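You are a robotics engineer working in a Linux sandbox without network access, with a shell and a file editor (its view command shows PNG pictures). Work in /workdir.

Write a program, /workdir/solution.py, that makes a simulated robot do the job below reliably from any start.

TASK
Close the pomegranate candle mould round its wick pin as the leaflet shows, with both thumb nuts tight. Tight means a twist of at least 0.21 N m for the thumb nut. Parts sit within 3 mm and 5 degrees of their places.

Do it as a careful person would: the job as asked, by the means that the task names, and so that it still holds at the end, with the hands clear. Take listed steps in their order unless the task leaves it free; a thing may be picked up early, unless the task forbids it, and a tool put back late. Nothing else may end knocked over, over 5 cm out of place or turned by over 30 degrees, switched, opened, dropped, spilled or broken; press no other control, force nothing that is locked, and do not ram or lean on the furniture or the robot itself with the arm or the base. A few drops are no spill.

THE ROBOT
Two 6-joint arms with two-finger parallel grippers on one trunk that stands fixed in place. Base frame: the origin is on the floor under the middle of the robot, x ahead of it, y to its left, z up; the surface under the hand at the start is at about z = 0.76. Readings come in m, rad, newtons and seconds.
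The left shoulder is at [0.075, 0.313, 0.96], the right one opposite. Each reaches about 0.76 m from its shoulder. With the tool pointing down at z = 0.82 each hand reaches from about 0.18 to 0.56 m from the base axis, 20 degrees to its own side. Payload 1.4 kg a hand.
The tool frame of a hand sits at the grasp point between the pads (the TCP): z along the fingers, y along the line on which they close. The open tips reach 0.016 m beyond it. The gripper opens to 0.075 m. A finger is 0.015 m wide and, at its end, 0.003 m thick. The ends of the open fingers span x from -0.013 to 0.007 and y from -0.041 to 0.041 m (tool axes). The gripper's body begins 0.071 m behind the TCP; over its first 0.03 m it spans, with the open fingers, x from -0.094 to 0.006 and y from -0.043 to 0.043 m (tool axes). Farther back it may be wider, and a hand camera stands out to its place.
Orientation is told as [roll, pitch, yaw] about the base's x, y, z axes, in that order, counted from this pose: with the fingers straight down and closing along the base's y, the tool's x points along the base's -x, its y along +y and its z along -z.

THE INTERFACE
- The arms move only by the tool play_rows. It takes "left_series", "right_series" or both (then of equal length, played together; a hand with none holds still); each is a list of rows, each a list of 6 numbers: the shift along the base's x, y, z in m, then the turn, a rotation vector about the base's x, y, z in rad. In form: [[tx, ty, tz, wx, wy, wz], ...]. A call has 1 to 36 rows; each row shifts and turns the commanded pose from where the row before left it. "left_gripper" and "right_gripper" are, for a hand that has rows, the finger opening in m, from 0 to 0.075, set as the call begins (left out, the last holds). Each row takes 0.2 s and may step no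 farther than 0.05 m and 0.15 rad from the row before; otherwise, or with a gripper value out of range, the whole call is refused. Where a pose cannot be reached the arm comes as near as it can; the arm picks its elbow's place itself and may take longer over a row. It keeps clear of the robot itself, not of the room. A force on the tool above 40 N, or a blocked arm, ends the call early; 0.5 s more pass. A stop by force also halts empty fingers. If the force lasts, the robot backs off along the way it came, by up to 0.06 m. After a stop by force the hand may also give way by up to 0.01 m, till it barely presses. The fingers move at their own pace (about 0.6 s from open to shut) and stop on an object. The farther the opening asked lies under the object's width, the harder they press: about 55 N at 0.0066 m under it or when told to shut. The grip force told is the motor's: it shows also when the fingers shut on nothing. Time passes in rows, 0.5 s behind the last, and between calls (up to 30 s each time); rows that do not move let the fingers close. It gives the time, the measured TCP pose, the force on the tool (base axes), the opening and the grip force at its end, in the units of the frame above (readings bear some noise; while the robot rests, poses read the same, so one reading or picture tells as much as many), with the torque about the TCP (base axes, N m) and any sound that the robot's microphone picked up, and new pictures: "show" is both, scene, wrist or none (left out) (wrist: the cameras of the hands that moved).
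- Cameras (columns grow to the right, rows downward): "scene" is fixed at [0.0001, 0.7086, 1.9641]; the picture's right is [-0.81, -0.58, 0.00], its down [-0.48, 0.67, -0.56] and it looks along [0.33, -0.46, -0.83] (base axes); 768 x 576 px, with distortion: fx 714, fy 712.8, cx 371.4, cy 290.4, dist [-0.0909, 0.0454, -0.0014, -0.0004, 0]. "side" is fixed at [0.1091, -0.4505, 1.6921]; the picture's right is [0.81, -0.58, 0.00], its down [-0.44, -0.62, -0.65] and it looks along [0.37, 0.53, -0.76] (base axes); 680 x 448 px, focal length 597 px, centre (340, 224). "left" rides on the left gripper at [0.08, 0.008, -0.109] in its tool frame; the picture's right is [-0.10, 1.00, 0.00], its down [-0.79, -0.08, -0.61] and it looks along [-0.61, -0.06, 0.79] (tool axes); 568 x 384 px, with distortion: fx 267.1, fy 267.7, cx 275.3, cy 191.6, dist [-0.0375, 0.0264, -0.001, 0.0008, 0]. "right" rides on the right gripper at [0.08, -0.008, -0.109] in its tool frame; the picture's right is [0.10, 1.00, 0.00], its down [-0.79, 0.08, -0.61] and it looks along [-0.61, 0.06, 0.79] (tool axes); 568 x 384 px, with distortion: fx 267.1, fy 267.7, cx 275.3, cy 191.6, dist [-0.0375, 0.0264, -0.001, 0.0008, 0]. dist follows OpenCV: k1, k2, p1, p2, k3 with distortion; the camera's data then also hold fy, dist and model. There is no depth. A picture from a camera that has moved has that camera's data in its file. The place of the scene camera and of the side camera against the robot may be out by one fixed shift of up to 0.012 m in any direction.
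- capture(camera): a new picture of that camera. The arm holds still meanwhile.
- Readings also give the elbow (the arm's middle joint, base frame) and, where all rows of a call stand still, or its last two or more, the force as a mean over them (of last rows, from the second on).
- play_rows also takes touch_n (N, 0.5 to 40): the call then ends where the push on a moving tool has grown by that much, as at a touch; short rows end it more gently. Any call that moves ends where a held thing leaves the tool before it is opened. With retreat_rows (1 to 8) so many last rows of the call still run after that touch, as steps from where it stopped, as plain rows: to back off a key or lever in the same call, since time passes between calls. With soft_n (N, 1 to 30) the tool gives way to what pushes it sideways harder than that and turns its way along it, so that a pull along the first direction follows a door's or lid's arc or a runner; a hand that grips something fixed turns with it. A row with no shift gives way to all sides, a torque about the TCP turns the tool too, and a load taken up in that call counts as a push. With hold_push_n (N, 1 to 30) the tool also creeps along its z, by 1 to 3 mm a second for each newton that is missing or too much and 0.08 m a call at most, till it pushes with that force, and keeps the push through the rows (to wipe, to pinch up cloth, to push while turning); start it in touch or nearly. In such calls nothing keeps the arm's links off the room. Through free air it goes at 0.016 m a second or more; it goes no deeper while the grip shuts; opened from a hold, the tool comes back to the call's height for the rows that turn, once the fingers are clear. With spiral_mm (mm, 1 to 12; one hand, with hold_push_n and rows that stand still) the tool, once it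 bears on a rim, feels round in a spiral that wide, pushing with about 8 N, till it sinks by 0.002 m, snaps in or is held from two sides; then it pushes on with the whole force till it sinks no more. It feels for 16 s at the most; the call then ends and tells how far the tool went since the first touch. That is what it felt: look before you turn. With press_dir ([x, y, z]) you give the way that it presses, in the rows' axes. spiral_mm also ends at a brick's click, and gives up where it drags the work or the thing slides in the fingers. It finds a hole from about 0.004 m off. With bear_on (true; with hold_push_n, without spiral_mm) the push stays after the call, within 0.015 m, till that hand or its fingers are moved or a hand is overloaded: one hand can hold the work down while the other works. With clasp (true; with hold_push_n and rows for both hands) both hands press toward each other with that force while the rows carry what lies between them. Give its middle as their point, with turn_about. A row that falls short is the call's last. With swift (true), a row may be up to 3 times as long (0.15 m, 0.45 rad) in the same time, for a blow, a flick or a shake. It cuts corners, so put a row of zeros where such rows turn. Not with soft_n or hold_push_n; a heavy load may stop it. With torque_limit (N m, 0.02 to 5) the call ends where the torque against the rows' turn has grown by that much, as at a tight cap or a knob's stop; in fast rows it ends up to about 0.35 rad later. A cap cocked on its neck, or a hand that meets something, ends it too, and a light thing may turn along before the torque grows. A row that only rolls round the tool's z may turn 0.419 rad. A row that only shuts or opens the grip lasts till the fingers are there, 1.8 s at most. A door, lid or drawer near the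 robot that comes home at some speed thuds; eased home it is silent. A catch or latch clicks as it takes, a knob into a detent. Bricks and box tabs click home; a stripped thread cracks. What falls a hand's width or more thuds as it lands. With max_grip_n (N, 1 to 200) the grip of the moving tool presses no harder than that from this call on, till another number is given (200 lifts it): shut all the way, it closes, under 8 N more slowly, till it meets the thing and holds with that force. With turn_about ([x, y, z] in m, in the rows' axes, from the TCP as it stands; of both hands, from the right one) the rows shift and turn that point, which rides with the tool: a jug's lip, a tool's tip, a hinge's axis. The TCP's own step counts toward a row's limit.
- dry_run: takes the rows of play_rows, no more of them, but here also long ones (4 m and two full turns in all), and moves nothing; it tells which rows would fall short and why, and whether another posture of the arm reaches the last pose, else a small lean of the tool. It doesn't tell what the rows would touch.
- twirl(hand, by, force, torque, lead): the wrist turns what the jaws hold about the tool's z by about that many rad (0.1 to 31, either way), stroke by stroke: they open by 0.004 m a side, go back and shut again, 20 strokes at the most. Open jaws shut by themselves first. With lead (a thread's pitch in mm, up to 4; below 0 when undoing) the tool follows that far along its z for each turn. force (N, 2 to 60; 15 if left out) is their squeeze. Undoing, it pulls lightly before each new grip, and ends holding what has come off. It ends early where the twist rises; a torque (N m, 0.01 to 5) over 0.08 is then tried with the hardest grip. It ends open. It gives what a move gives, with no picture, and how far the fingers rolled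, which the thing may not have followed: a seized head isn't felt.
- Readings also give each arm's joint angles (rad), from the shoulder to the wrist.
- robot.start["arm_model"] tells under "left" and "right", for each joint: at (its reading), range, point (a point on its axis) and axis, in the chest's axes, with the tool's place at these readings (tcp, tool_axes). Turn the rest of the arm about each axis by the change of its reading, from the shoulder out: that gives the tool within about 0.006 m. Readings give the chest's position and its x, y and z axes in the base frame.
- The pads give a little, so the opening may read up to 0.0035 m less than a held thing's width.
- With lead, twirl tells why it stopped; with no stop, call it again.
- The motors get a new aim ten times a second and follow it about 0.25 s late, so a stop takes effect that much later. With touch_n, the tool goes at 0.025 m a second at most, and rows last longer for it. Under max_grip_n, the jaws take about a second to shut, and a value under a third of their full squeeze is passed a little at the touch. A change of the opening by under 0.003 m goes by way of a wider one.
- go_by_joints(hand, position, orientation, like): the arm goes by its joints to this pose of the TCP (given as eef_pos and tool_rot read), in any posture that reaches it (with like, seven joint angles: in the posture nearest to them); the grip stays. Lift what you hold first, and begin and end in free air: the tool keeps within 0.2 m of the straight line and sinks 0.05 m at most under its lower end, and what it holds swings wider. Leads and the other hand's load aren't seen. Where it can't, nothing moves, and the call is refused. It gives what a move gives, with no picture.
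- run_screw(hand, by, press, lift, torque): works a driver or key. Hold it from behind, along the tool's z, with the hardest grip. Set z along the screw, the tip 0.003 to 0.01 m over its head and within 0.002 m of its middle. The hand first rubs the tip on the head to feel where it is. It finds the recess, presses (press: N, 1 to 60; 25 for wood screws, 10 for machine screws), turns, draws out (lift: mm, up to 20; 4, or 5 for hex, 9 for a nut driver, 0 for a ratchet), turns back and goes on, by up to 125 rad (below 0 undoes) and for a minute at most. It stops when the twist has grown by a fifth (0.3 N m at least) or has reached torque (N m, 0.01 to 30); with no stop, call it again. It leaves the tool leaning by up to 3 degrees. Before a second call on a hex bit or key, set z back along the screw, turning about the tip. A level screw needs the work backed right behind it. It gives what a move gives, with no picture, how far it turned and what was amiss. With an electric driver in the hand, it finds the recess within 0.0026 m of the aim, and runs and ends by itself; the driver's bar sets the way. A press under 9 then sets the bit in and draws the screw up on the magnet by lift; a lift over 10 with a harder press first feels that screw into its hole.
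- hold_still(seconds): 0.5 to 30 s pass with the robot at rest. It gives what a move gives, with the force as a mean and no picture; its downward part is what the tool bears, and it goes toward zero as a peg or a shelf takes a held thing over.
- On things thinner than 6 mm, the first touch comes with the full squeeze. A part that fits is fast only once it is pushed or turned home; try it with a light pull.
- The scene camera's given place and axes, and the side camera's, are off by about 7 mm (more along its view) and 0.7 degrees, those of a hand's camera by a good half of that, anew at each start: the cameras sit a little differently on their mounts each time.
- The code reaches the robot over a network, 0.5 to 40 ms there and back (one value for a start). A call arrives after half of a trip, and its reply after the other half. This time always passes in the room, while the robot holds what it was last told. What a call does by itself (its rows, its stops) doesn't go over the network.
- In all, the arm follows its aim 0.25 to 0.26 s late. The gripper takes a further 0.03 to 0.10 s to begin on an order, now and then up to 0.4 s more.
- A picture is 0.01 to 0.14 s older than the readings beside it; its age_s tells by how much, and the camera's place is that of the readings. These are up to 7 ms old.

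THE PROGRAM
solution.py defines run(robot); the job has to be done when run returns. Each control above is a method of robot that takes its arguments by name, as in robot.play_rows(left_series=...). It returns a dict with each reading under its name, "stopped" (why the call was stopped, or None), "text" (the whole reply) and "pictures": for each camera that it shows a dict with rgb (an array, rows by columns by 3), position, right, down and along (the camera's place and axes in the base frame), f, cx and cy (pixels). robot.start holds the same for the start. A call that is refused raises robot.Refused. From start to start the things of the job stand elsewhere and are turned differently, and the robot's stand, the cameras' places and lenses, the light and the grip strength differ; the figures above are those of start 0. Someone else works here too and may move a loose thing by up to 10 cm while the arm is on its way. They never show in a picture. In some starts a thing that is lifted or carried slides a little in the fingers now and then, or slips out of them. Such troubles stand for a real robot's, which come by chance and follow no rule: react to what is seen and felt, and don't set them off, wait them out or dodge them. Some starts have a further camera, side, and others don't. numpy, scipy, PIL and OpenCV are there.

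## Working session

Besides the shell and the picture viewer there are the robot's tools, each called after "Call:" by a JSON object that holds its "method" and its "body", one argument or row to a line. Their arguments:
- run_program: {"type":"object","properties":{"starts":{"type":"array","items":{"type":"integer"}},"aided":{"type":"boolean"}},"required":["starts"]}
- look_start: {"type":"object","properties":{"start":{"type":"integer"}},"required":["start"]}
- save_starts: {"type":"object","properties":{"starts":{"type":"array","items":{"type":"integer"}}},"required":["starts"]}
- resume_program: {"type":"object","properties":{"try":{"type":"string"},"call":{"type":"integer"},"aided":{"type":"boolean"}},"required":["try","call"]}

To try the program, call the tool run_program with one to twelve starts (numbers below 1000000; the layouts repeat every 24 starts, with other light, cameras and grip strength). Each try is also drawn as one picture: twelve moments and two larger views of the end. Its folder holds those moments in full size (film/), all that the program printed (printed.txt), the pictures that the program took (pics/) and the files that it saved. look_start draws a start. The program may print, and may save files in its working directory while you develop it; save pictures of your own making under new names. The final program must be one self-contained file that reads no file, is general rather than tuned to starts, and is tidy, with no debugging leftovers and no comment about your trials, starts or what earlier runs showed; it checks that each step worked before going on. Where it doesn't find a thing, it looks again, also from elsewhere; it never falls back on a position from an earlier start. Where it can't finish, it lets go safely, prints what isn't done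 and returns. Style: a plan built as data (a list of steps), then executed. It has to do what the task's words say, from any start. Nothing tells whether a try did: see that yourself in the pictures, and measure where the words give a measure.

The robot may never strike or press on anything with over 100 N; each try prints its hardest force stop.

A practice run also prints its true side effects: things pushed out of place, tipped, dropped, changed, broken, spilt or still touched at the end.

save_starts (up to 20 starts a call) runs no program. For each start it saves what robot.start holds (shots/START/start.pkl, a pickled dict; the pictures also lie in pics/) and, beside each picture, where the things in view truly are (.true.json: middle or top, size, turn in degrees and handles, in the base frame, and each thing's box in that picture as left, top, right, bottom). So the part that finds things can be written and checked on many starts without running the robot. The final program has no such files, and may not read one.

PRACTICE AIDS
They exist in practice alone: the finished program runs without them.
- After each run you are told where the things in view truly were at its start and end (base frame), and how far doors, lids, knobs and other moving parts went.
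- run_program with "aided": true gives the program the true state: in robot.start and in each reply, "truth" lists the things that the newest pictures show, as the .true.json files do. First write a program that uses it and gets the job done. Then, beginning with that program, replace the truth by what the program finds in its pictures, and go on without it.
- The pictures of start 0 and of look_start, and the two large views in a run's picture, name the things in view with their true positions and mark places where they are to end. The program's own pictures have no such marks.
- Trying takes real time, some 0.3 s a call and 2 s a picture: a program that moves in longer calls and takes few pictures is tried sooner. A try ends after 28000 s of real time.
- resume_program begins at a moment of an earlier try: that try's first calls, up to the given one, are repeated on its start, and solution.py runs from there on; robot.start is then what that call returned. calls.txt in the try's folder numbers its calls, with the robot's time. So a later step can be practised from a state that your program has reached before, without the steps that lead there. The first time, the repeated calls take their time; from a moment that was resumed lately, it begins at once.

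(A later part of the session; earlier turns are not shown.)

```bash
cd /workdir; cat src/50_belief* src/60_scene*
```

```text
# ---------------------------------------------------------------- what is known

FIT_NOISE = np.diag(spread(0.2, 0.15) ** 2)


class Thing:
    """A part. Its place is its pose on the base that it stands on, or in the room; None while it isn't found."""

    def __init__(self, shape):
        self.shape, self.name = shape, shape.name
        self.base = self.place = self.last_at = None

    @property
    def pose(self):
        if self.base is None:
            return self.place
        return None if self.base.pose is None else self.base.pose @ self.place

    def nudge(self, step):
        if self.place is not None:
            self.place = nudged(self.place, step)

    def lose(self, point):
        self.base, self.place, self.last_at = None, None, point


class Belief:
    """A Kalman filter over the arms' hidden errors and the things' places."""

    def __init__(self):
        self.slots, self.cov = {}, np.zeros((0, 0))

    def reset(self, owner, doubt):
        if owner not in self.slots:
            self.slots[owner] = len(self.cov) + np.arange(len(doubt))
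            self.cov = np.pad(self.cov, (0, len(doubt)))
        slot = self.slots[owner]
        self.cov[slot], self.cov[:, slot] = 0, 0
        self.loosen(owner, doubt)

    def loosen(self, owner, doubt):
        self.cov[self.slots[owner], self.slots[owner]] += np.square(doubt)

    def put(self, thing, place, doubt, base=None):
        thing.base, thing.place = base, place
        self.reset(thing, doubt)

    def forget_posture(self, arm):
        """The part of an arm's error that goes with its posture fades as it moves on."""
        kept = np.exp(-norm(arm.joints - arm.seen_from))
        slot = self.slots[arm][-6:]
        self.cov[slot] *= kept
        self.cov[:, slot] *= kept
        self.cov[slot, slot] += (1 - kept ** 2) * WANDER ** 2
        arm.errors[-6:] *= kept
        arm.seen_from = arm.joints

    def expect(self, arm, thing):
        """The thing's pose in the hand's camera, how that changes with the state, and its covariance."""
        def in_camera(errors):
            return inv(arm.fingers(None, errors) @ arm.lens) @ thing.pose
        T, H = in_camera(arm.errors), np.zeros((6, len(self.cov)))
        H[:, self.slots[arm]] = np.array([step_between(T, in_camera(arm.errors + step)) / 1e-5 for step in 1e-5 * np.eye(len(arm.errors))]).T
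        H[:, self.slots[thing]] = np.eye(6)
        if thing.base:
            H[:, self.slots[thing.base]] = adjoint(inv(thing.place))
        return T, H, H @ self.cov @ H.T

    def surprise(self, arm, thing, fit):
        """How many standard deviations the fit lies from what was expected."""
        T, _, cov = self.expect(arm, thing)
        miss = step_between(fit.pose, T)
        return np.sqrt(abs(miss @ np.linalg.solve(np.eye(6) + fit.info @ (cov + FIT_NOISE), fit.info) @ miss))

    def correct(self, arm, thing, fit):
        info = np.linalg.solve(np.eye(6) + fit.info @ FIT_NOISE, fit.info)
        total = np.zeros(len(self.cov))
        for _ in range(3):
            T, H, cov = self.expect(arm, thing)
            gain = self.cov @ H.T @ np.linalg.solve(np.eye(6) + info @ cov, info)
            step = gain @ (H @ total - step_between(fit.pose, T)) - total
            total += step
            for owner, slot in self.slots.items():
                owner.nudge(step[slot])
        self.cov -= gain @ H @ self.cov
        self.cov = (self.cov + self.cov.T) / 2


# ---------------------------------------------------------------- finding the parts

WORK_AREA = np.array([(0.15, -0.6), (0.74, 0.6)])
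MIDDLE_SPOTS = [(0.45, 0.0), (0.45, 0.14), (0.45, -0.14), (0.58, 0.0), (0.33, 0.0)]
SURVEY_SPOTS = [(0.53, 0.27), (0.56, -0.27), (0.63, -0.08), (0.63, -0.42), (0.63, 0.15), (0.63, 0.4), (0.4, -0.35), (0.4, 0.35),
                (0.45, -0.1), (0.45, 0.1), (0.3, -0.1), (0.3, 0.15)]
PLATE_VIEWS = [(0.22, 0, 0.15), (0.2, -0.9, 0.1), (0.2, 0.9, 0.1), (0.22, 0.4, 0.45), (0.18, -0.4, 0)]  # distance, swing, pitch
SIGHT = np.array([-0.4, 0, 0.917])  # from the camera to the middle of what the hand leaves free, in the tool's axes
PUSHED = spread((4, 4, 0), (0, 0, 3))
IN_HOLDER, PIN_DEPTH, PIN_PLAY = shift(z=4 * MM), 10 * MM, spread(0.4, (3, 3, 1))
PIN_LEANS = np.mgrid[-26:27, -26:27].reshape(2, -1).T * 0.25 * DEG
PATCH_AREAS = {"pink": 0.122 * 0.058, "yellow": 0.028 ** 2}


def in_work_area(point):
    return (WORK_AREA[0] < point[:2]).all() and (point[:2] < WORK_AREA[1]).all()


class Scene:
    """The arms and the parts, and the looking that keeps track of them."""

    def __init__(self, robot):
        self.arms = self.left, self.right = Arm(robot, "left"), Arm(robot, "right")
        self.things = [Thing(shape) for shape in (PLATE, LOWER, UPPER, HOLDER, PIN, NUT, NUT)]
        self.plate, self.lower, self.upper, self.holder, self.pin, *self.nuts = self.things
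        self.belief, self.searches = Belief(), Counter()
        for arm in self.arms:
            self.belief.reset(arm, ARM_SPREAD)

    def park(self, *arms):
        for arm in arms or self.arms:
            out_of_the_way = hand_pose((0.28, 0.42 * np.sign(arm.shoulder[1]), 1.0), 0, 0)
            if norm(arm.fingers()[:3, 3] - out_of_the_way[:3, 3]) > 0.05:
                arm.travel(out_of_the_way)

    def make_room_for(self, arm):
        self.park(*(other for other in self.arms if other is not arm))

    def arm_for(self, point):
        """The free arm on that side, or near the middle the one that is there already."""
        return min(self.arms, key=lambda arm: (bool(arm.load), norm(arm.shoulder - point) + 0.4 * norm(arm.fingers()[:3, 3] - point)))

    def aim_camera(self, arm, point, distance, swing=0.0, pitch=0.1):
        """Turns the hand's camera on the point, from as near to the swing and the pitch as the arm can."""
        options, costs = [], []
        for share in (1, 0.6, 0.2):
            for more in np.arange(0, 0.8, 0.1):
                T = hand_pose((0, 0, 0), arm.bearing(point) + swing * share, pitch + more)
                options.append(arm.raised(shift(*(point - apply(T, CAMERA_AT + distance * SIGHT))) @ T))
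                costs.append(3 * more - 3 * share)
        self.make_room_for(arm)
        arm.travel(options[np.argmin(arm.strain(np.array(options)) + costs)])

    def look(self, arm):
        view = arm.look()
        self.belief.forget_posture(arm)
        if arm.load:
            self.measure_load(arm, view)
        return view

    def measure_load(self, arm, view):
        """Sees how the load sits in the fingers, which let it slide along their pads but hardly across them."""
        lever = adjoint(arm.as_grasped)
        prior = lever.T @ stiffness((2, 0.5, 2), (0.7, 2, 0.7)) @ lever
        def fit_from(start):
            return view.fit(arm.load.shape, inv(arm.lens) @ start, prior, 8)
        def merit(fit):
            return (fit.match - 0.35) * fit.seen
        fit = fit_from(arm.as_grasped)
        if fit.match < max(arm.load_match - 0.15, GOOD_MATCH):
            starts = [shift(x * MM, 0, z * MM) @ turn(y=y * DEG) @ arm.in_hand for x in (0, -4, 4) for z in (0, 4, 8, 12) for y in (0, -5, 5)]
            other = fit_from(arm.lens @ max(map(fit_from, starts), key=merit).pose)
            if other.match > max(fit.match + 0.1, GOOD_MATCH) and merit(other) > merit(fit):
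                fit, arm.as_grasped = other, arm.lens @ other.pose
        if fit.match > GOOD_MATCH:
            arm.in_hand, arm.load_match = arm.lens @ fit.pose, fit.match
        arm.load.place = arm.fingers() @ arm.in_hand

    def screened(self, thing):
        """The thing's shape, with the other things as what may hide it."""
        screens = []
        for other in self.things:
            if other.base is thing or other is not thing and other.pose is not None and thing.pose is not None:
                T = other.place if other.base is thing else inv(thing.pose) @ other.pose
                screens += [(T, ends) for ends in other.shape.boxes if norm(T[:3, 3]) < 0.2]
        return replace(thing.shape, screens=screens)

    def track(self, arm, view, thing):
        """Corrects the belief by this view of the thing, if it shows about where it is expected."""
        if thing.pose is None:
            return False
        shape = self.screened(thing)
        T, _, cov = self.belief.expect(arm, thing)
        prior = inv(4 * cov + np.diag(spread(1, 0.7) ** 2))
        fits = [view.fit(shape, start, prior, 6) for start in (T, view.slide(shape, T)[1])]
        fits = [view.fit(shape, fit.pose, prior / 4, 2) for fit in fits if fit.match]
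        for fit in sorted(fits, key=lambda fit: -fit.match * fit.seen ** 0.2):
            if thing.base is None and fit.match > SURE_MATCH and fit.seen > 0.25 and self.belief.surprise(arm, thing, fit) > 6:
                self.belief.loosen(thing, PUSHED)
            if fit.match > GOOD_MATCH and fit.seen > 0.1 and self.belief.surprise(arm, thing, fit) < 7:
                self.belief.correct(arm, thing, fit)
                return True
        return False

    def observe(self, arm, *things):
        """Takes a picture, and gives those of the things that it shows in their places."""
        view = self.look(arm)
        return [thing for thing in things if self.track(arm, view, thing)]

    def confirm(self, thing, needed=2):
        """Whether so many views from different sides show the thing in its place; if not, it counts as lost."""
        point = apply(thing.pose, thing.shape.hull).mean(0)
        bases = self.mould() if thing.base else []
        arm, views = self.arm_for(point), 0
        for swing in (0.6, -0.6, 0, 1.1, -1.1):
            self.aim_camera(arm, point, 0.17, swing)
            views += thing in self.observe(arm, *(base for base in bases if base is not thing), thing)
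            if views == needed:
                return True
        thing.lose(point)
        return False

    def pin_stands(self, base, place):
        """Whether views from four sides show the pin standing at this place on the base; they also tell how it leans."""
        point = apply(base.pose @ place, (0, 0, 0.06))
        arm, scores = self.arm_for(point), []
        for swing in (1.1, 0.4, -0.4, -1.1):
            self.aim_camera(arm, point, 0.17, swing)
            view = self.look(arm)
            if any([self.track(arm, view, part) for part in (self.mould() if base is self.plate else [base])]):
                scores.append(view.standing_pin(self.belief.expect(arm, base)[0] @ place, PIN_LEANS))
        if len(scores) < 3:
            base.lose(point)
            raise Setback(f"the {base.name} isn't where it was")
        score = np.mean(scores, 0)
        x, y = PIN_LEANS[score.argmax()]
        self.belief.put(self.pin, place @ turn(x=-y, y=x), PIN_PLAY, base)
        if score.max() < 0.47:
            self.pin.lose(point)
        return self.pin.place is not None

    def mould(self):
        """What shows of the mould: the plate, and the topmost half on it."""
        return [self.plate] + [half for half in (self.lower, self.upper) if half.base is self.plate][-1:]

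    def adopt(self, arm, view, thing, fit):
        """Takes the fit for the thing's new place."""
        T = view.camera @ fit.pose
        if thing is self.plate:
            self.belief.put(thing, shift(z=TABLE - T[2, 3]) @ upright(T), spread((30, 30, 0.5), (0.05, 0.05, 10)))
        elif tilt(T) < 15 * DEG:
            self.belief.put(thing, upright(T), spread(20, (3, 3, 10)))
        else:
            self.belief.put(thing, T, spread(20, (10, 10, 1)))
        self.belief.correct(arm, thing, fit)

    def spot_plate(self, arm, view):
        """Looks for the plate all over the view: any red spot may be one of its wax drops."""
        places = [view.on_level(pixel, TABLE + PLATE_TOP * MM) for pixel in view.drops[view.free(view.drops)]]
        guesses = [shift(*place) @ spin @ shift(*-drop) for place in places if in_work_area(place) and view.distance(place) < 0.42
                   for drop in PLATE.drops[[0, -1]] for spin in spins(60)]
        fit = view.search(self.screened(self.plate), guesses, 12)
        if fit.match < SURE_MATCH or fit.seen < 0.5:
            return False
        if self.plate.pose is not None and self.belief.surprise(arm, self.plate, fit) < 10:
            self.belief.correct(arm, self.plate, fit)
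        else:
            self.adopt(arm, view, self.plate, fit)
        return True

    def find_plate(self, arm):
        for swing in (0, 0.6, -0.6):
            for spot in MIDDLE_SPOTS:
                self.aim_camera(arm, np.r_[spot, TABLE], 0.26, swing)
                if self.spot_plate(arm, self.look(arm)):
                    return
        raise Setback("the clamp plate is nowhere to be seen")

    def measure_hand(self, arm):
        """Finds the fingers in the hand's camera, if need be before another background."""
        for spot in SURVEY_SPOTS:
            if arm.find_fingers():
                return
            self.aim_camera(arm, np.r_[spot[0] - 0.1, abs(spot[1]) * np.sign(arm.shoulder[1]), TABLE], 0.3)
        raise Setback(f"the {arm.side} camera doesn't show the fingers clearly")

    def calibrate(self, arm):
        """Learns the arm's errors from views of the plate, which lies level on the table."""
        self.find_plate(arm)
        views = 0
        for distance, swing, pitch in PLATE_VIEWS:
            self.aim_camera(arm, apply(self.plate.pose, (0, 0, 0.03)), distance, swing * np.sign(arm.shoulder[1]), pitch)
            view = self.look(arm)
            views += self.spot_plate(arm, view) if not views else self.track(arm, view, self.plate) or self.spot_plate(arm, view)
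        if views < 4:
            raise Setback(f"the {arm.side} camera doesn't show the plate clearly")

    def strange_patches(self, view, colour):
        """Patches of the colour in the work area that no known thing accounts for."""
        known = [apply(inv(view.camera) @ thing.pose, thing.shape.hull) for thing in self.things
                 if thing.pose is not None and thing.shape.colour == colour]
        view.known = view.outline([hull for hull in known if hull[:, 2].min() > 0.02], 5)
        return [place for place in view.patches(colour, PATCH_AREAS[colour]) if in_work_area(place)]

    def beside_plate(self, place):
        return norm(place - self.plate.pose[:3, 3]) < 0.14

    def recognise(self, view, place, colour):
        """For each shape of that colour and each way that it may lie: its best fit to the patch, on the table or on the mould."""
        sight = view.camera[:3, 3] - place
        levels = (5, 25, 50, 82) if self.beside_plate(place) else (5,)
        spots = [shift(*place + sight * (level - 5) * MM / sight[2] - (0, 0, 13 * MM)) for level in levels]
        return {(shape, lie): view.search(shape, [spot @ rest for spot in spots for rest in shape.rests(lie, int(0.5 / shape.hull[:, 0].max() / 2))])
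                for shape in (LOWER, UPPER, HOLDER, NUT) if shape.colour == colour for lie in shape.lies}

    def inspect(self, place, colour):
        """Close looks at a patch, till it is plain what it is; where that is a missing thing, it is found."""
        arm, votes = self.arm_for(place), Counter()
        for swing, enough in ((0, 0.72), (0.7, 0.62), (-0.7, 0.5)):
            self.aim_camera(arm, place, 0.2 if colour == "pink" else 0.17, swing)
            view = self.look(arm)
            if self.beside_plate(place):
                for part in self.mould():
                    self.track(arm, view, part)
            near = [other for other in self.strange_patches(view, colour) if norm(other - place) < 0.07]
            if not near:
                return
            fits = self.recognise(view, min(near, key=lambda other: norm(other - place)), colour)
            votes.update({kind: fit.match for kind, fit in fits.items()})
            kind = max(votes, key=votes.get)
            if fits[kind].match > enough:
                for thing in [thing for thing in self.things if thing.shape is kind[0] and thing.place is None][:1]:
                    self.adopt(arm, view, thing, fits[kind])
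                return

    def survey(self, thing, distance):
        """Views of the table with the arms that took them, beginning where the thing last was; each survey looks from another side."""
        swing = (0, 0.7, -0.7)[self.searches[thing] % 3]
        self.searches[thing] += 1
        last = thing.last_at
        for spot in SURVEY_SPOTS if last is None else [last[:2]] + sorted(SURVEY_SPOTS, key=lambda spot: norm(spot - last[:2])):
            point = np.r_[spot, TABLE]
            arm = self.arm_for(point)
            self.aim_camera(arm, point, distance, swing)
            yield arm, self.look(arm)

    def find_by_colour(self, thing):
        """Looks for the thing, and on the way finds the other missing things that it sees."""
        inspected = []
        for _, view in self.survey(thing, 0.3):
            for colour in PATCH_AREAS:
                missing = [other for other in self.things if other.shape.colour == colour and other.place is None]
                places = [place for place in self.strange_patches(view, colour) if view.distance(place) < 0.42] if missing else []
                matches = [max(fit.match for fit in self.recognise(view, place, colour).values()) for place in places]
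                for match, place in sorted(zip(matches, places), key=lambda item: -item[0]):
                    fresh = all(norm(place - other) > 0.02 for other in inspected)
                    if fresh and match > GOOD_MATCH and any(other.place is None for other in missing):
                        inspected.append(place)
                        self.inspect(place, colour)
            if thing.place is not None:
                return

    def find_pin(self):
        """The pin stands in its holder at first; once lost, it may stand there or in the mould, or lie on the table."""
        pin, last = self.pin, self.pin.last_at
        if last is None:
            return self.belief.put(pin, IN_HOLDER, PIN_PLAY, self.holder)
        for base, place in [(self.holder, IN_HOLDER)] + [(self.plate, self.pin_seat())] * (self.lower.base is self.plate):
            if norm((base.pose @ place)[:2, 3] - last[:2]) < 0.12 and self.pin_stands(base, place):
                return
        pin.lose(last)
        for arm, view in self.survey(pin, 0.22):
            score, rod = max(view.rods(int(PIN_LENGTH)), key=lambda item: item[0])
            fit = view.search(PIN, [rod @ PIN.rests(PIN.lies[0], 180)[0]])
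            if score > 0.15 and fit.match > GOOD_MATCH:
                self.belief.put(pin, view.camera @ fit.pose, spread(6, (3, 3, 1)))
                if self.confirm(pin):
                    return
        pin.lose(last)

    def pin_seat(self):
        return self.lower.place @ shift(z=CAVITY_FLOOR * MM - PIN_DEPTH)

    def find(self, *things):
        """Looks for those of the things, and of what they stand on, whose place isn't known."""
        for thing in things:
            if thing.base:
                self.find(thing.base)
            elif thing.place is None and thing is self.plate:
                self.find_plate(self.arm_for(thing.last_at))
            elif thing.place is None and thing is self.pin:
                self.find(self.plate, self.holder)
                self.find_pin()
            elif thing.place is None:
                self.find(self.plate)
                self.find_by_colour(thing)
            if thing.pose is None:
                raise Setback(f"the {thing.name} is nowhere to be seen")
```

```bash
cd /workdir; cat src/70_handling*
```

```text
# ---------------------------------------------------------------- handling the parts

REST_SPOTS = [(0.27, -0.06), (0.28, -0.2)]  # bare table between the robot and the work
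LIFT = ((0, 0), (0.06, 0))  # moves that must be possible from a place: a rise and a turn each
REGRASP, MOST_RESTS, MOST_USES = 3.0, 3, 2
# Ways to come at a thing: the hand's slant, the spare opening and a cost. A slanted hand reaches farther, but only serves to fetch a thing nearer.
WAYS_IN = [(0, 17, 0), (0, 9, 1)] + [(side * slant, 17, 2 * REGRASP + 10 * slant) for slant in (0.12, 0.24, 0.32, 0.38, 0.43) for side in (1, -1)]
SEEK = np.array([(0, 0), (2, 0), (-2, 0), (0, 2), (0, -2), (3.5, 0), (-3.5, 0), (2, 2), (-2, 2), (2, -2), (-2, -2)]) * MM


def slanted(grasp, slant):
    """The grasp with one finger ahead of the other, its tips still to both sides of the thing."""
    return grasp @ shift(z=12 * MM) @ turn(x=slant) @ shift(z=-12 * MM)


class Handler(Scene):
    """Chooses grasps, picks things up and sets them down."""

    def __init__(self, robot):
        super().__init__(robot)
        self.failed_picks = []

    def crowding(self, thing, hands, opening, floor):
        """What it costs that the hand comes near the floor or other things; infinite where it would run into them."""
        points, sizes = hand_body(opening)
        heights = hands[:, 2, :3] @ points.T + hands[:, 2, 3:] - sizes
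        low = (np.where(sizes > 0, TABLE + 7 * MM, floor[:, None] + 1 * MM) - heights).max(1)
        gaps = np.where(low < 3 * MM, 1.0, 0.0)
        for other in self.things:
            if other is not thing and other.pose is not None:
                local = inv(other.pose) @ hands
                near = (norm(local[:, :3, 3], axis=1) < 0.27) & (gaps > 1 * MM)
                body = points @ local[near, :3, :3].swapaxes(1, 2) + local[near, None, :3, 3]
                for ends in other.shape.boxes:
                    gaps[near] = np.minimum(gaps[near], (norm(body - np.clip(body, *ends), axis=2) - sizes).min(1))
        return np.where(gaps > 1 * MM, 3 * np.exp(-gaps / (3 * MM)) + np.maximum(low, 0) / MM, np.inf)

    def costs(self, thing, places, grasps, moves, spare=12 * MM, slack=0.0):
        """For each arm, place and grasp: how awkward it is to hold the thing there and make the moves."""
        hands = places[:, None] @ grasps
        floor = np.broadcast_to((places[:, 2, :3] @ thing.shape.hull.T + places[:, 2, 3:]).min(1)[:, None] - slack, hands.shape[:2])
        down, cost = hands[..., 2, 2] < -0.4, np.full((2, *hands.shape[:2]), np.inf)
        cost[:, down] = 2 * (1 + hands[down, 2, 2]) + self.crowding(thing, hands[down], thing.shape.width + spare, floor[down])
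        for arm, table in zip(self.arms, cost):
            for rise, spin in moves:
                place, grasp = np.nonzero(np.isfinite(table))
                if len(place):
                    table[place, grasp] += arm.strain(shift(z=rise) @ places[place] @ turn(z=spin) @ grasps[grasp]) / len(moves)
        return cost

    def least_costs(self, thing, place, moves):
        """For each arm and grasp: the cost with the thing at the place, or turned so that it comes to the same."""
        return self.costs(thing, place @ thing.shape.twins, thing.shape.grasps, moves).min(1)

    def load_costs(self, arm, places, moves):
        """The costs of the places for the load as the arm holds it."""
        return self.costs(arm.load, places, inv(arm.in_hand)[None], moves, slack=4 * MM)[self.arms.index(arm), :, 0]

    def rests(self, thing):
        """Poses on the table in which the thing can be put aside."""
        others = [other.pose[:2, 3] for other in self.things if other is not thing and other.pose is not None]
        spot = max(REST_SPOTS, key=lambda spot: min([0.15] + [norm(spot - other) for other in others]))
        return shift(*spot, TABLE) @ np.vstack([thing.shape.rests(lie, 30) for lie in thing.shape.lies + thing.shape.tips])

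    def detours(self, thing, direct):
        """What it costs to go on from each rest, and what each arm and grasp cost when rests may be used."""
        table = np.array([self.least_costs(thing, rest, LIFT) for rest in self.rests(thing)])
        to_go = direct
        for _ in range(MOST_RESTS):
            onward = (table + to_go).min((1, 2)) + REGRASP
            to_go = np.minimum(direct, (table + onward[:, None, None]).min(0))
        return onward, to_go

    def choose_grasp(self, thing, direct):
        """The arm, the grasp, the slant and the opening that begin the easiest way to the goal."""
        shape, places = thing.shape, thing.pose @ thing.shape.twins
        picks = np.array([self.costs(thing, places, slanted(shape.grasps, slant), LIFT, spare * MM) + cost for slant, spare, cost in WAYS_IN])
        picks += 20 * norm(shape.grasps[:, :2, 3], axis=1)
        hands = places[:, None] @ shape.grasps
        for failed in self.failed_picks:
            picks += REGRASP * (hands[..., :3, 1] @ failed[:3, 1]) ** 6 * (norm(hands[..., :3, 3] - failed[:3, 3], axis=2) < 0.03)
        total = picks + direct[:, None]
        if total.min() > picks.min() + REGRASP + 1:
            total = picks + self.detours(thing, direct)[1][:, None]
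        if np.isinf(total.min()):
            thing.lose(thing.pose[:3, 3])
            raise Setback(f"no grasp brings the {thing.name} to its place")
        way, arm, twin, grasp = np.unravel_index(total.argmin(), total.shape)
        slant, spare, _ = WAYS_IN[way]
        return self.arms[arm], shape.twins[twin] @ shape.grasps[grasp], slant, shape.width + spare * MM

    def close_in(self, arm, hand, watched, opening, heights):
        """Brings the open hand down in stages, with a look before each; hand gives its pose so high over the goal."""
        self.make_room_for(arm)
        self.belief.loosen(watched[0], spread(2, (0, 0, 1)) if watched[0] is self.plate else spread(2, 1))
        arm.travel(hand(heights[0]), opening=opening)
        misses = 0
        for height in heights[1:]:
            misses = 0 if self.observe(arm, *watched) else misses + 1
            if misses > (height < 0.01):
                watched[0].lose(hand(0)[:3, 3])
                raise Setback(f"the {watched[0].name} isn't where it was")
            if not arm.line(hand(height), trim=True, pace=0.008):
                raise Setback("the hand met something on its way down")

    def pick(self, thing, arm, grasp, slant, opening):
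        """Closes in on the thing, grips it and lifts it."""
        def hand(height):
            return shift(z=height) @ thing.pose @ slanted(grasp, slant)
        self.failed_picks.append(hand(0))
        self.close_in(arm, hand, [thing.base, thing] if thing.base else [thing], opening, (0.065, 0.04, 0.02, 0.007))
        flat = thing is self.pin and thing.base is None
        arm.line(hand(-0.005 if flat else 0), trim=True, pace=0.004)
        arm.grip(0)
        if not arm.holds(thing.shape):
            thing.lose(thing.pose[:3, 3])
            raise Setback(f"the fingers missed the {thing.name}")
        self.failed_picks.pop()
        x, _, z = (0, 0, 0) if flat else (inv(arm.fingers()) @ hand(0))[:3, 3]
        arm.load, arm.load_match, arm.uses, start = thing, SURE_MATCH, MOST_USES if slant else 0, hand(0)
        arm.in_hand = arm.as_grasped = shift(x, 0, z) @ inv(slanted(grasp, slant))
        thing.base, thing.place = None, arm.fingers() @ arm.in_hand
        arm.line(shift(z=0.025) @ start, pace=0.005)
        arm.rise(pace=0.012)
        self.look(arm)

    def release(self, arm, place=None, doubt=None):
        """Eases off, opens the fingers and draws them up. The load is now at that place on the plate, or else to be looked for."""
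        arm.follow([arm.joints])
        thing, arm.load = arm.load, None
        if place is None:
            thing.lose(arm.fingers()[:3, 3])
        else:
            self.belief.put(thing, place, doubt, self.plate)
        arm.grip(thing.shape.width + 12 * MM)
        arm.rise(pace=0.012)

    def put_aside(self, arm, onward=0.0):
        """Sets the load down on the table, in the rest that is easiest now and from there on; if none suits, just as it hangs."""
        thing = arm.load
        places = self.rests(thing)[:, None] @ thing.shape.twins
        costs = self.load_costs(arm, places.reshape(-1, 4, 4), LIFT).reshape(places.shape[:2]) + np.minimum(onward, 100).reshape(-1, 1)
        hand = places[np.unravel_index(costs.argmin(), costs.shape)] @ inv(arm.in_hand)
        if np.isinf(costs.min()):
            hand = hand_pose(hand[:3, 3], arm.bearing(hand[:3, 3]), 0.1)
            lowest = np.vstack([apply(arm.in_hand, thing.shape.hull), FINGER])
            hand = shift(z=TABLE - apply(hand, lowest)[:, 2].min()) @ hand
        self.make_room_for(arm)
        arm.travel(shift(z=0.03) @ hand)
        arm.line(shift(z=0.012) @ hand)
        arm.line(shift(z=-0.004) @ hand, trim=True, pace=0.003)
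        self.release(arm)

    def holder_of(self, thing):
        return next((arm for arm in self.arms if arm.load is thing), None)

    def lies_at(self, thing, seat, height):
        """Whether the thing, looked for if need be, is already at the seat or up to so high over it; it then counts as part of the mould."""
        self.find(self.plate, thing)
        if thing.base is self.holder or self.holder_of(thing):
            return False
        place = inv(self.plate.pose) @ thing.pose
        gaps = np.array([step_between(seat @ twin, place) for twin in thing.shape.twins])
        there = (abs(gaps - (0, 0, height / 2, 0, 0, 0)) < spread((8, 8, 4 + height / 2 / MM), 8)).all(1).any()
        if there and thing.base is None:
            self.belief.put(thing, place, spread(2, 2), self.plate)
        return there

    def fetch(self, thing, seat, moves):
        """Ends with the thing in a hand that can bring it to the seat on the plate; gives that arm and the seat as it suits it."""
        for _ in range(2 * MOST_RESTS):
            self.find(self.plate, thing)
            goal = self.plate.pose @ seat
            direct = self.least_costs(thing, goal, moves)
            if not self.holder_of(thing):
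                self.pick(thing, *self.choose_grasp(thing, direct))
            arm = self.holder_of(thing)
            costs = self.load_costs(arm, goal @ thing.shape.twins, moves)
            arm.uses += 1
            if np.isfinite(costs.min()) and arm.uses <= MOST_USES:
                return arm, seat @ thing.shape.twins[costs.argmin()]
            self.put_aside(arm, self.detours(thing, direct)[0])
        raise Setback(f"no grasp brings the {thing.name} to its place")

    def holding_at(self, arm, seat, height, aside=(0, 0)):
        """The hand's pose that has its load so high over the seat."""
        return shift(*aside, height) @ self.plate.pose @ seat @ inv(arm.in_hand)

    def height_over(self, arm, seat):
        return arm.fingers()[2, 3] - self.holding_at(arm, seat, 0)[2, 3]

    def hover(self, arm, seat, entry):
        """Brings the load over the seat, with a look at the mould past it on the way."""
        self.make_room_for(arm)
        over = arm.raised(self.holding_at(arm, seat, 0))
        for beside in sorted((over @ shift(y=side) for side in (0.06, -0.06)), key=arm.strain):
            arm.travel(arm.fingers(np.clip(arm.solve(beside)[0], *arm.limits)))
            if self.observe(arm, *self.mould()):
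                break
        else:
            self.plate.lose(self.plate.pose[:3, 3])
            raise Setback("the mould isn't where it was")
        arm.travel(self.holding_at(arm, seat, entry + 0.035))
        arm.line(self.holding_at(arm, seat, entry + 0.018), trim=True, pace=0.006)

    def touch_down(self, arm, seat, entry, aside, depth):
        """A last look, then down on the seat's entry, and on so much deeper if nothing is in the way."""
        self.observe(arm, *self.mould())
        aside = rot((0, 0, heading(arm.fingers()[:3, 1]) - np.pi / 2))[:2, :2] @ aside
        for height in (0.009, 0.003):
            arm.line(self.holding_at(arm, seat, entry + height, aside), trim=True, pace=0.003)
        arm.line(self.holding_at(arm, seat, entry - depth, aside), pace=0.002)
        return aside

    def insert(self, arm, seat, entry):
        """Finds the way into the seat, which begins so high over it, and lowers the load all the way."""
        self.hover(arm, seat, entry)
        for offset in SEEK:
            self.touch_down(arm, seat, entry, offset, 0.009)
            if self.height_over(arm, seat) < entry - 0.004:
                for depth in (0.002, 0.005, 0.009):
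                    arm.line(self.holding_at(arm, seat, -depth), pace=0.006)
                    if self.height_over(arm, seat) < max(depth / 2, 0.0015):
                        return
            arm.line(self.holding_at(arm, seat, entry + 0.022), pace=0.008)
        raise Setback(f"the {arm.load.name} doesn't go into its place")

    def get_clear(self):
        """Lifts the hands above the parts; one without a load opens first."""
        for arm in self.arms:
            if arm.raised(arm.fingers())[2, 3] > arm.fingers()[2, 3] + 0.01:
                if not arm.load:
                    arm.grip(arm.opening + 12 * MM)
                arm.rise(pace=0.012)

    def withdraw(self):
        for arm in self.arms:
            try:
                if arm.load:
                    self.put_aside(arm)
            finally:
                if arm.load:
                    self.release(arm)
        self.park()
```

```bash
cd /workdir; cat src/80_job* devfoot.py
```

```text
# ---------------------------------------------------------------- the job

Step = namedtuple("Step", "what action details", defaults=[()])
TRIES = 6
LOWER_SEAT, UPPER_SEAT = shift(z=PLATE_TOP * MM), shift(z=(PLATE_TOP + LOWER_TOP) * MM)
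NUT_SEATS = [shift(x * MM, 0, (PLATE_TOP + LOWER_TOP + UPPER_TOP) * MM) for x in (STUD_X, -STUD_X)]
MOST_OFF, MOST_TILT = np.array([5, 5, 3.5]) * MM, 4.0 * DEG  # as the cameras tell them; a part that is on its studs has no such play
ON_STUDS, LET_GO = spread(0.5, (0.3, 0.3, 0.7)), spread((0.5, 0.5, 2.5), 1.5)
SNUG, ENOUGH, TIGHT = 0.2, 0.3, 0.38  # N m; the task asks for 0.21
LEAD, FIRST_TURN = 1.25 * MM, 1.2
MOST_LEAN, PAST_UPRIGHT, PAD_GAP = 3.3 * DEG, 2.6 * MM, 6.5 * MM
PIN_TOP_GRASPS = grasps([(0, 0, 78)], LEANS, 8, [yaw + side for side in (0, np.pi) for yaw in (0, 0.3, -0.3)])


def entry_over(seat):
    """How high over its seat a part meets the studs."""
    return STUD_TOP * MM - seat[2, 3]


class Job(Handler):
    """The leaflet's steps. Each checks its own result, and raises a setback if that isn't right."""

    def check(self, thing, seat):
        """Two views have to show the thing at its seat."""
        if not self.confirm(thing):
            raise Setback(f"the {thing.name} isn't where it was put")
        if (abs(thing.place[:3, 3] - seat[:3, 3]) > MOST_OFF).any() or tilt(thing.place) > MOST_TILT:
            raise Setback(f"the {thing.name} isn't all the way in its place")
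        self.belief.put(thing, seat, ON_STUDS, self.plate)

    def seat_half(self, half, seat):
        entry = entry_over(seat)
        if not self.lies_at(half, seat, 0):
            arm, turned = self.fetch(half, seat, ((0, 0), (entry + 0.03, 0)))
            self.insert(arm, turned, entry)
            self.release(arm, turned, LET_GO)
        self.check(half, seat)

    def set_pin(self):
        seat = self.pin_seat()
        if not self.lies_at(self.pin, seat, 0):
            arm, turned = self.fetch(self.pin, seat, ((0, 0), (PIN_DEPTH + 0.04, 0)))
            self.insert(arm, turned, PIN_DEPTH)
            self.release(arm, seat, PIN_PLAY)
        self.right_pin()

    def right_pin(self):
        """The pin is loose in its hole. While it leans too far, a pad eases it a little past upright, against the hole's other side."""
        def hand(height, stage=0):
            return shift(z=height) @ self.plate.pose @ stages[stage] @ PIN_TOP_GRASPS[grasp]
        self.find(self.plate)
        for _ in range(5):
            if not self.pin_stands(self.plate, self.pin_seat()):
                raise Setback("the wick pin isn't in the mould")
            if tilt(self.pin.place) < MOST_LEAN:
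                return
            lean = self.pin.place[:2, 2]
            along = shift(*self.pin_seat()[:3, 3]) @ turn(z=heading(lean) - np.pi / 2)
            stages = np.array([along @ shift(y=y) for y in (norm(lean) * 0.075, -PAST_UPRIGHT - PAD_GAP, -PAST_UPRIGHT)])
            costs = self.costs(self.pin, self.plate.pose @ stages, PIN_TOP_GRASPS, LIFT, 2 * PAD_GAP).sum(1)
            index, grasp = np.unravel_index(costs.argmin(), costs.shape)
            arm = self.arms[index]
            self.close_in(arm, hand, self.mould(), PIN.width + 2 * PAD_GAP, (0.045, 0.025, 0.007))
            arm.line(hand(0), trim=True, pace=0.004)
            arm.line(hand(0, 1), trim=True, pace=0.001)
            arm.line(hand(0, 2), pace=0.003)
            arm.rise(pace=0.012)
        raise Setback("the wick pin keeps leaning")

    def nut_for(self, seat):
        """The nut that is on this stud, or else a loose one, the one in hand first."""
        def rank(nut):
            studs = [stud for stud in NUT_SEATS if self.lies_at(nut, stud, entry_over(stud))]
            return (0 if studs[0] is seat else 3) if studs else 1 if self.holder_of(nut) else 2
        return min(self.nuts, key=rank)

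    def start_nut(self, seat):
        """Sets a nut on the stud and starts its thread. A nut that may have caught is never lifted: the mould would come along."""
        nut, entry = self.nut_for(seat), entry_over(seat)
        if self.lies_at(nut, seat, entry):
            return
        arm, seat = self.fetch(nut, seat, ((entry, 0), (entry + 0.03, 0), (entry, -FIRST_TURN / 2), (entry, -FIRST_TURN)))
        self.hover(arm, seat, entry)
        for offset in SEEK:
            aside, caught = self.touch_down(arm, seat, entry, offset, 0.005), True
            try:
                caught = self.catches_thread(arm, seat, aside)
            finally:
                if caught and arm.load:
                    self.release(arm, shift(z=entry) @ seat, LET_GO)
            if caught:
                return
            arm.line(self.holding_at(arm, seat, entry + 0.02), pace=0.005)
        raise Setback("the thumb nut doesn't catch its thread")

    def catches_thread(self, arm, seat, aside):
        """Turns the nut on its stud, pressing lightly; if it doesn't hold then, turns it back."""
        turned, entry = [seat @ turn(z=-angle) for angle in np.linspace(0, FIRST_TURN, 9)], entry_over(seat)
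        arm.line(*(self.holding_at(arm, step, entry - 0.005, aside) for step in turned), torque_limit=SNUG)
        if self.resists_pull(arm):
            return True
        arm.line(*(self.holding_at(arm, step, entry + 0.003, aside) for step in turned[::-1]))
        return False

    @staticmethod
    def resists_pull(arm):
        """Eases off the push, then pulls a little: a nut that has caught its thread holds the hand back."""
        pressed, heights, held = arm.fingers(arm.aim), [], False
        for rise in (0.008, 0.012, 0.016):
            arm.line(shift(z=rise) @ pressed, pace=0.002)
            arm.play([STILL] * 3)
            heights.append(arm.fingers()[2, 3])
            held = heights[-1] - heights[0] < 0.6 * (rise - 0.008)
            if held:
                break
        arm.line(shift(z=0.005) @ pressed, pace=0.003)
        return held

    def choose_stroke(self, nut, seat):
        """The arm that can turn the nut farthest in one go, and its poses on the plate during that stroke."""
        costs = self.costs(nut, self.plate.pose @ seat @ NUT.twins, NUT.grasps, ((0, 0), (0.04, 0)))
        costs[costs > CRAMPED / 2] = np.inf
        for length in (15, 13, 11, 9, 7, 5):
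            total = sum(np.roll(costs, back, 1) for back in range(length))
            if np.isfinite(total.min()):
                arm, first, grasp = np.unravel_index(total.argmin(), total.shape)
                return self.arms[arm], seat @ NUT.twins[first - np.arange(length)] @ NUT.grasps[grasp]
        raise Setback("neither hand can turn the thumb nut")

    def tighten(self, seat):
        """Runs the nut down stroke by stroke till it is snug, and then gives it the full twist."""
        def hands(over):
            return shift(z=height + over) @ self.plate.pose @ stroke
        self.start_nut(seat)
        nut = self.nut_for(seat)
        arm, stroke = self.choose_stroke(nut, seat)
        angle = norm(step_between(stroke[0], stroke[1])[3:]) * (len(stroke) - 1)
        height, opening = max(nut.place[2, 3] - seat[2, 3], 0), NUT.width + 10 * MM
        self.close_in(arm, lambda over: hands(over)[0], [*self.mould(), nut], opening, (0.04, 0.02, 0.008))
        snug, tight = height < 1.5 * MM, False
        for _ in range(int(8 * 2 * np.pi / angle)):
            arm.line(hands(0)[0], trim=True)
            if snug:
                snug, tight = False, self.twist(arm, nut, hands(0))
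            else:
                self.grip_nut(arm, nut)
                snug = not arm.line(*hands(0)[1:], torque_limit=SNUG, swing=0.14)
                height = max(height - LEAD * angle / (2 * np.pi), 0)
            arm.grip(opening)
            if tight:
                break
            here = np.argmin([norm(gap_between(arm.fingers(), hand)[3:]) for hand in hands(0)])
            arm.line(*hands(0)[here::-1], swing=0.14)
        arm.rise(pace=0.012)
        self.belief.put(nut, seat, spread((0.5, 0.5, 4), 1.5), self.plate)
        self.check(nut, seat)
        if not tight:
            raise Setback("the thumb nut doesn't get tight")

    @staticmethod
    def grip_nut(arm, nut):
        arm.grip(0)
        if not arm.holds(NUT):
            nut.lose(arm.fingers()[:3, 3])
            raise Setback("the fingers missed the thumb nut")

    def twist(self, arm, nut, hands):
        """Turns in short steps, and tells whether the torque, beyond what the empty hand shows, became enough."""
        arm.line(hands[1])
        free, most = arm.felt("torque"), 0.0
        self.grip_nut(arm, nut)
        for step in [nudged(a, share * step_between(a, b)) for a, b in zip(hands[1:5], hands[2:]) for share in (1 / 3, 2 / 3, 1)]:
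            arm.line(step)
            most = max(most, arm.felt("torque") - free)
            if most > TIGHT:
                break
        return most > ENOUGH


def make_plan(job):
    first, second = zip(NUT_SEATS)
    return [
        Step("measure the left hand", job.measure_hand, (job.left,)),
        Step("measure the right hand", job.measure_hand, (job.right,)),
        Step("get the left arm's bearings", job.calibrate, (job.left,)),
        Step("get the right arm's bearings", job.calibrate, (job.right,)),
        Step("find the parts", job.find, (job.lower, job.pin, job.upper, *job.nuts)),
        Step("put the lower half over the studs", job.seat_half, (job.lower, LOWER_SEAT)),
        Step("stand the wick pin in the lower half", job.set_pin),
        Step("close the mould with the upper half", job.seat_half, (job.upper, UPPER_SEAT)),
        Step("start the first thumb nut", job.start_nut, first),
        Step("start the second thumb nut", job.start_nut, second),
        Step("tighten the first thumb nut", job.tighten, first),
        Step("tighten the second thumb nut", job.tighten, second),
        Step("make sure that the first thumb nut is still tight", job.tighten, first),
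        Step("leave the wick pin upright", job.right_pin),
    ]


def carry_out(job, step):
    for _ in range(TRIES):
        try:
            job.get_clear()
            step.action(*step.details)
            return True
        except Setback as why:
            print(f"To {step.what}: {why}.")
    return False


def run(robot):
    job = Job(robot)
    plan = make_plan(job)
    while plan and carry_out(job, plan[0]):
        plan.pop(0)
    carry_out(job, Step("take the hands away", job.withdraw))
    print("Not done: " + "; ".join(step.what for step in plan) + "." if plan else "The mould is closed and both thumb nuts are tight.")


# ---- dev instrumentation
import pickle, time, traceback, sys, builtins
np.set_printoptions(precision=1, suppress=True, linewidth=200)
U6 = spread(1, 1)
LOG = open('log.txt', 'w'); N = [0, 0]; T0 = time.time(); ROB = [None]; ITEMS = []; TRUTH = [[]]; TT = [0, 0]
def log(*a): builtins.print(f'[{N[0]}]', *a, file=LOG, flush=True)
def print(*a): builtins.print(*a); log('##', *a)
class Counted:
    def __init__(s, r): s.r = r; s.start = r.start; s.Refused = r.Refused; s.last = r.start
    def __reduce__(s): return (int, ())
    def __getattr__(s, k):
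        f = getattr(s.r, k)
        def g(**a):
            N[0] += 1; t = time.time(); r = f(**a); s.last = r; TRUTH[0] = r.get('truth') or (TRUTH[0] if not r.get('pictures') else []); TT[1 if r.get('pictures') else 0] += time.time() - t; N[1] += bool(r.get('pictures'))
            if r.get('stopped'): log('   STOP', r['stopped'][:140])
            for l in r.get('text', '').split('\n'):
                if any(w in l.lower() for w in ('sound', 'heard', 'short', 'thud', 'crack', 'click')): log('   TEXT', l[:200])
            return r
        return g
def overlay(v, items, s=2):
    im = cv2.resize(v.rgb, None, fx=s, fy=s, interpolation=cv2.INTER_CUBIC)
    for sh, T in items:
        P, u, n = v.lay(sh, T)
        for q in u[v.shown(sh, T, P)]: cv2.circle(im, tuple(((q + .5) * s).astype(int)), 1, (0, 255, 0), -1)
    return im[::-1, ::-1]
LASTV = [None]
def flush_view():
    if LASTV[0]:
        v, n = LASTV[0]; cv2.imwrite(f'o{n:03d}.jpg', overlay(v, ITEMS)[..., ::-1], [1, 80])
    ITEMS.clear()
def wrap(cls, name, before=None, after=None):
    f = getattr(cls, name); static = isinstance(next(c.__dict__[name] for c in cls.__mro__ if name in c.__dict__), staticmethod)
    def g(*a, **k):
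        x = before(*a, **k) if before else None
        r = f(*a, **k)
        if after: after(r, x, *a, **k)
        return r
    setattr(cls, name, staticmethod(g) if static else g)
TN = {'clamp plate': 'mould clamp plate', 'pin holder': 'wick pin'}
def terr(thing):
    tr = [t for t in TRUTH[0] if t['name'] == TN.get(thing.name, thing.name)]
    if not tr or thing.pose is None: return ''
    c = apply(thing.pose, (0, 0, {PLATE: .0425, HOLDER: .0465}.get(thing.shape, thing.shape.hull[:, 2].max() / 2)))
    t = min(tr, key=lambda t: norm(c - t['centre']))
    return f"err{(c - t['centre']) / MM} tilt {tilt(thing.pose) / DEG:.1f}/{t.get('tilt')}"
def a_look(v, x, arm):
    flush_view(); LASTV[0] = (v, N[0]); log(' look', arm.side[0], arm.fingers()[:3, 3] / MM)
    if SAVE: pickle.dump(dict(p=ROB[0].last['pictures'][arm.side], cam=v.camera, hidden=v.hidden, truth=TRUTH[0]), open(f'v{N[0]:03d}.pkl', 'wb'))
SAVE = True
wrap(Arm, 'look', after=a_look)
wrap(Arm, 'find_fingers', after=lambda r, x, arm: log('  fingers', r))
CORR = [None]
def b_corr(b, arm, thing, fit):
    ITEMS.append((JOB[0].screened(thing), fit.pose)); CORR[0] = 1
    return step_between(b.expect(arm, thing)[0], fit.pose) / U6, b.surprise(arm, thing, fit)
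wrap(Belief, 'correct', b_corr, lambda r, x, b, arm, thing, fit: log('   ', thing.name[:9], 'm%.2f s%.2f' % (fit.match, fit.seen), x[0], 'sur%.1f' % x[1], terr(thing)))
def a_track(r, x, s, arm, view, thing):
    if not r and thing.pose is not None:
        sh = s.screened(thing); T = s.belief.expect(arm, thing)[0]; f = view.fit(sh, T, stiffness(3, 3), 6)
        log('    MISS', thing.name[:9], 'm%.2f s%.2f' % (f.match, f.seen), 'sur%.1f' % s.belief.surprise(arm, thing, f) if f.match else '')
wrap(Scene, 'track', after=a_track)
def a_load(r, x, s, arm, view):
    ITEMS.append((arm.load.shape, inv(arm.lens) @ arm.in_hand))
    log('    held m%.2f' % view.fit(arm.load.shape, inv(arm.lens) @ arm.in_hand, stiffness(.3, .3), 2).match, gap_between(arm.as_grasped, arm.in_hand) / U6, 'w%.1f' % (arm.opening / MM), terr(arm.load))
wrap(Scene, 'measure_load', after=a_load)
wrap(Scene, 'recognise', lambda *a: time.time(), lambda r, x, s, v, p, c: log('    rec', c, p[:2] / MM, ' '.join('%s%d:%.2f' % (k[0].name[:3], k[1][0], f.match) for k, f in r.items()), '%.1fs' % (time.time() - x)))
wrap(Scene, 'spot_plate', after=lambda r, x, *a: log('    spot_plate', r))
def state(arm):
    r = arm.reply; h = arm.side
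    return f"lag{gap_between(arm.fingers(arm.aim), arm.fingers()) / U6} F{np.array(r[h + '_wrist_force'])} Tz{r[h + '_torque'][2]:.2f} w{arm.opening / MM:.1f} e{arm.joints[2] / DEG:.0f}"
wrap(Arm, 'line', after=lambda r, x, arm, *t, **k: log('  line', 'z%.1f' % (arm.fingers()[2, 3] / MM), 'T' if k.get('trim') else '', state(arm)))
wrap(Arm, 'felt', after=lambda r, x, arm, w: log('  felt', w, '%.3f' % r, 'z%.1f' % (arm.fingers()[2, 3] / MM)))
wrap(Handler, 'choose_grasp', lambda *a: time.time(), lambda r, x, s, th, d: log(' grasp', th.name, r[0].side, 'lean%.0f' % (180 - tilt(r[1]) / DEG), r[1][:3, 3] / MM, r[2:], '%.1fs' % (time.time() - x)))
wrap(Handler, 'put_aside', lambda s, arm, *a: print('   put aside', arm.load.name))
wrap(Handler, 'touch_down', after=lambda r, x, s, arm, seat, entry, aside, d: log(' touch', aside / MM, (inv(s.plate.pose @ seat) @ arm.fingers() @ arm.in_hand)[:3, 3] / MM, 'entry %.0f' % (entry / MM)))
wrap(Job, 'choose_stroke', after=lambda r, x, s, n, seat: log(' stroke', r[0].side, len(r[1]), 'lean%.0f' % (180 - tilt(r[1][0]) / DEG)))
wrap(Scene, 'confirm', after=lambda r, x, s, th, *a: log(' confirm', th.name, r, (th.place[:3, 3] / MM, 'tilt%.1f' % (tilt(th.place) / DEG)) if th.place is not None else None))
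def a_stands(r, x, s, base, place):
    tr = {t['name']: t for t in TRUTH[0]}
    log(' stands', r, s.pin.pose[:2, 2] / DEG if r else '', terr(s.pin), (np.array(tr['wick pin']['centre']) - tr['lower mould half']['centre'])[:2] / MM if 'wick pin' in tr and 'lower mould half' in tr else '', 'scores', ' '.join('%.2f' % sc[np.mean(SC, 0).argmax()] for sc in SC)); SC.clear()
SC = []
wrap(View, 'standing_pin', after=lambda r, *a: SC.append(r))
wrap(Scene, 'pin_stands', after=a_stands)
wrap(Arm, 'grip', after=lambda r, x, arm, o: o == 0 and log('  grip w%.1f' % (arm.opening / MM)))
wrap(Job, 'resists_pull', after=lambda r, x, arm: log(' resists', r))
wrap(Job, 'twist', after=lambda r, x, *a: log(' twist', r))
JOB = [None]
wrap(Scene, '__init__', after=lambda r, x, s, robot: JOB.__setitem__(0, s))
_carry = carry_out
def carry_out(job, step):
    log('== STEP', step.what, '%.0fs' % (time.time() - T0))
    pickle.dump((job.arms, job.things, job.belief), open(f's{N[0]:03d}.pkl', 'wb')) if False else None
    return _carry(job, step)
_run = run
def run(robot):
    ROB[0] = Counted(robot); TRUTH[0] = robot.start.get('truth') or []; log('wall', time.strftime('%H:%M:%S'))
    try: _run(ROB[0])
    except Exception: print(traceback.format_exc()[-1500:])
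    flush_view(); print(time.strftime('%H:%M:%S'), 'calls', N[0], 'pics', N[1], 'real %.0fs (moves %.0f, pics %.0f)' % (time.time() - T0, *TT))
```

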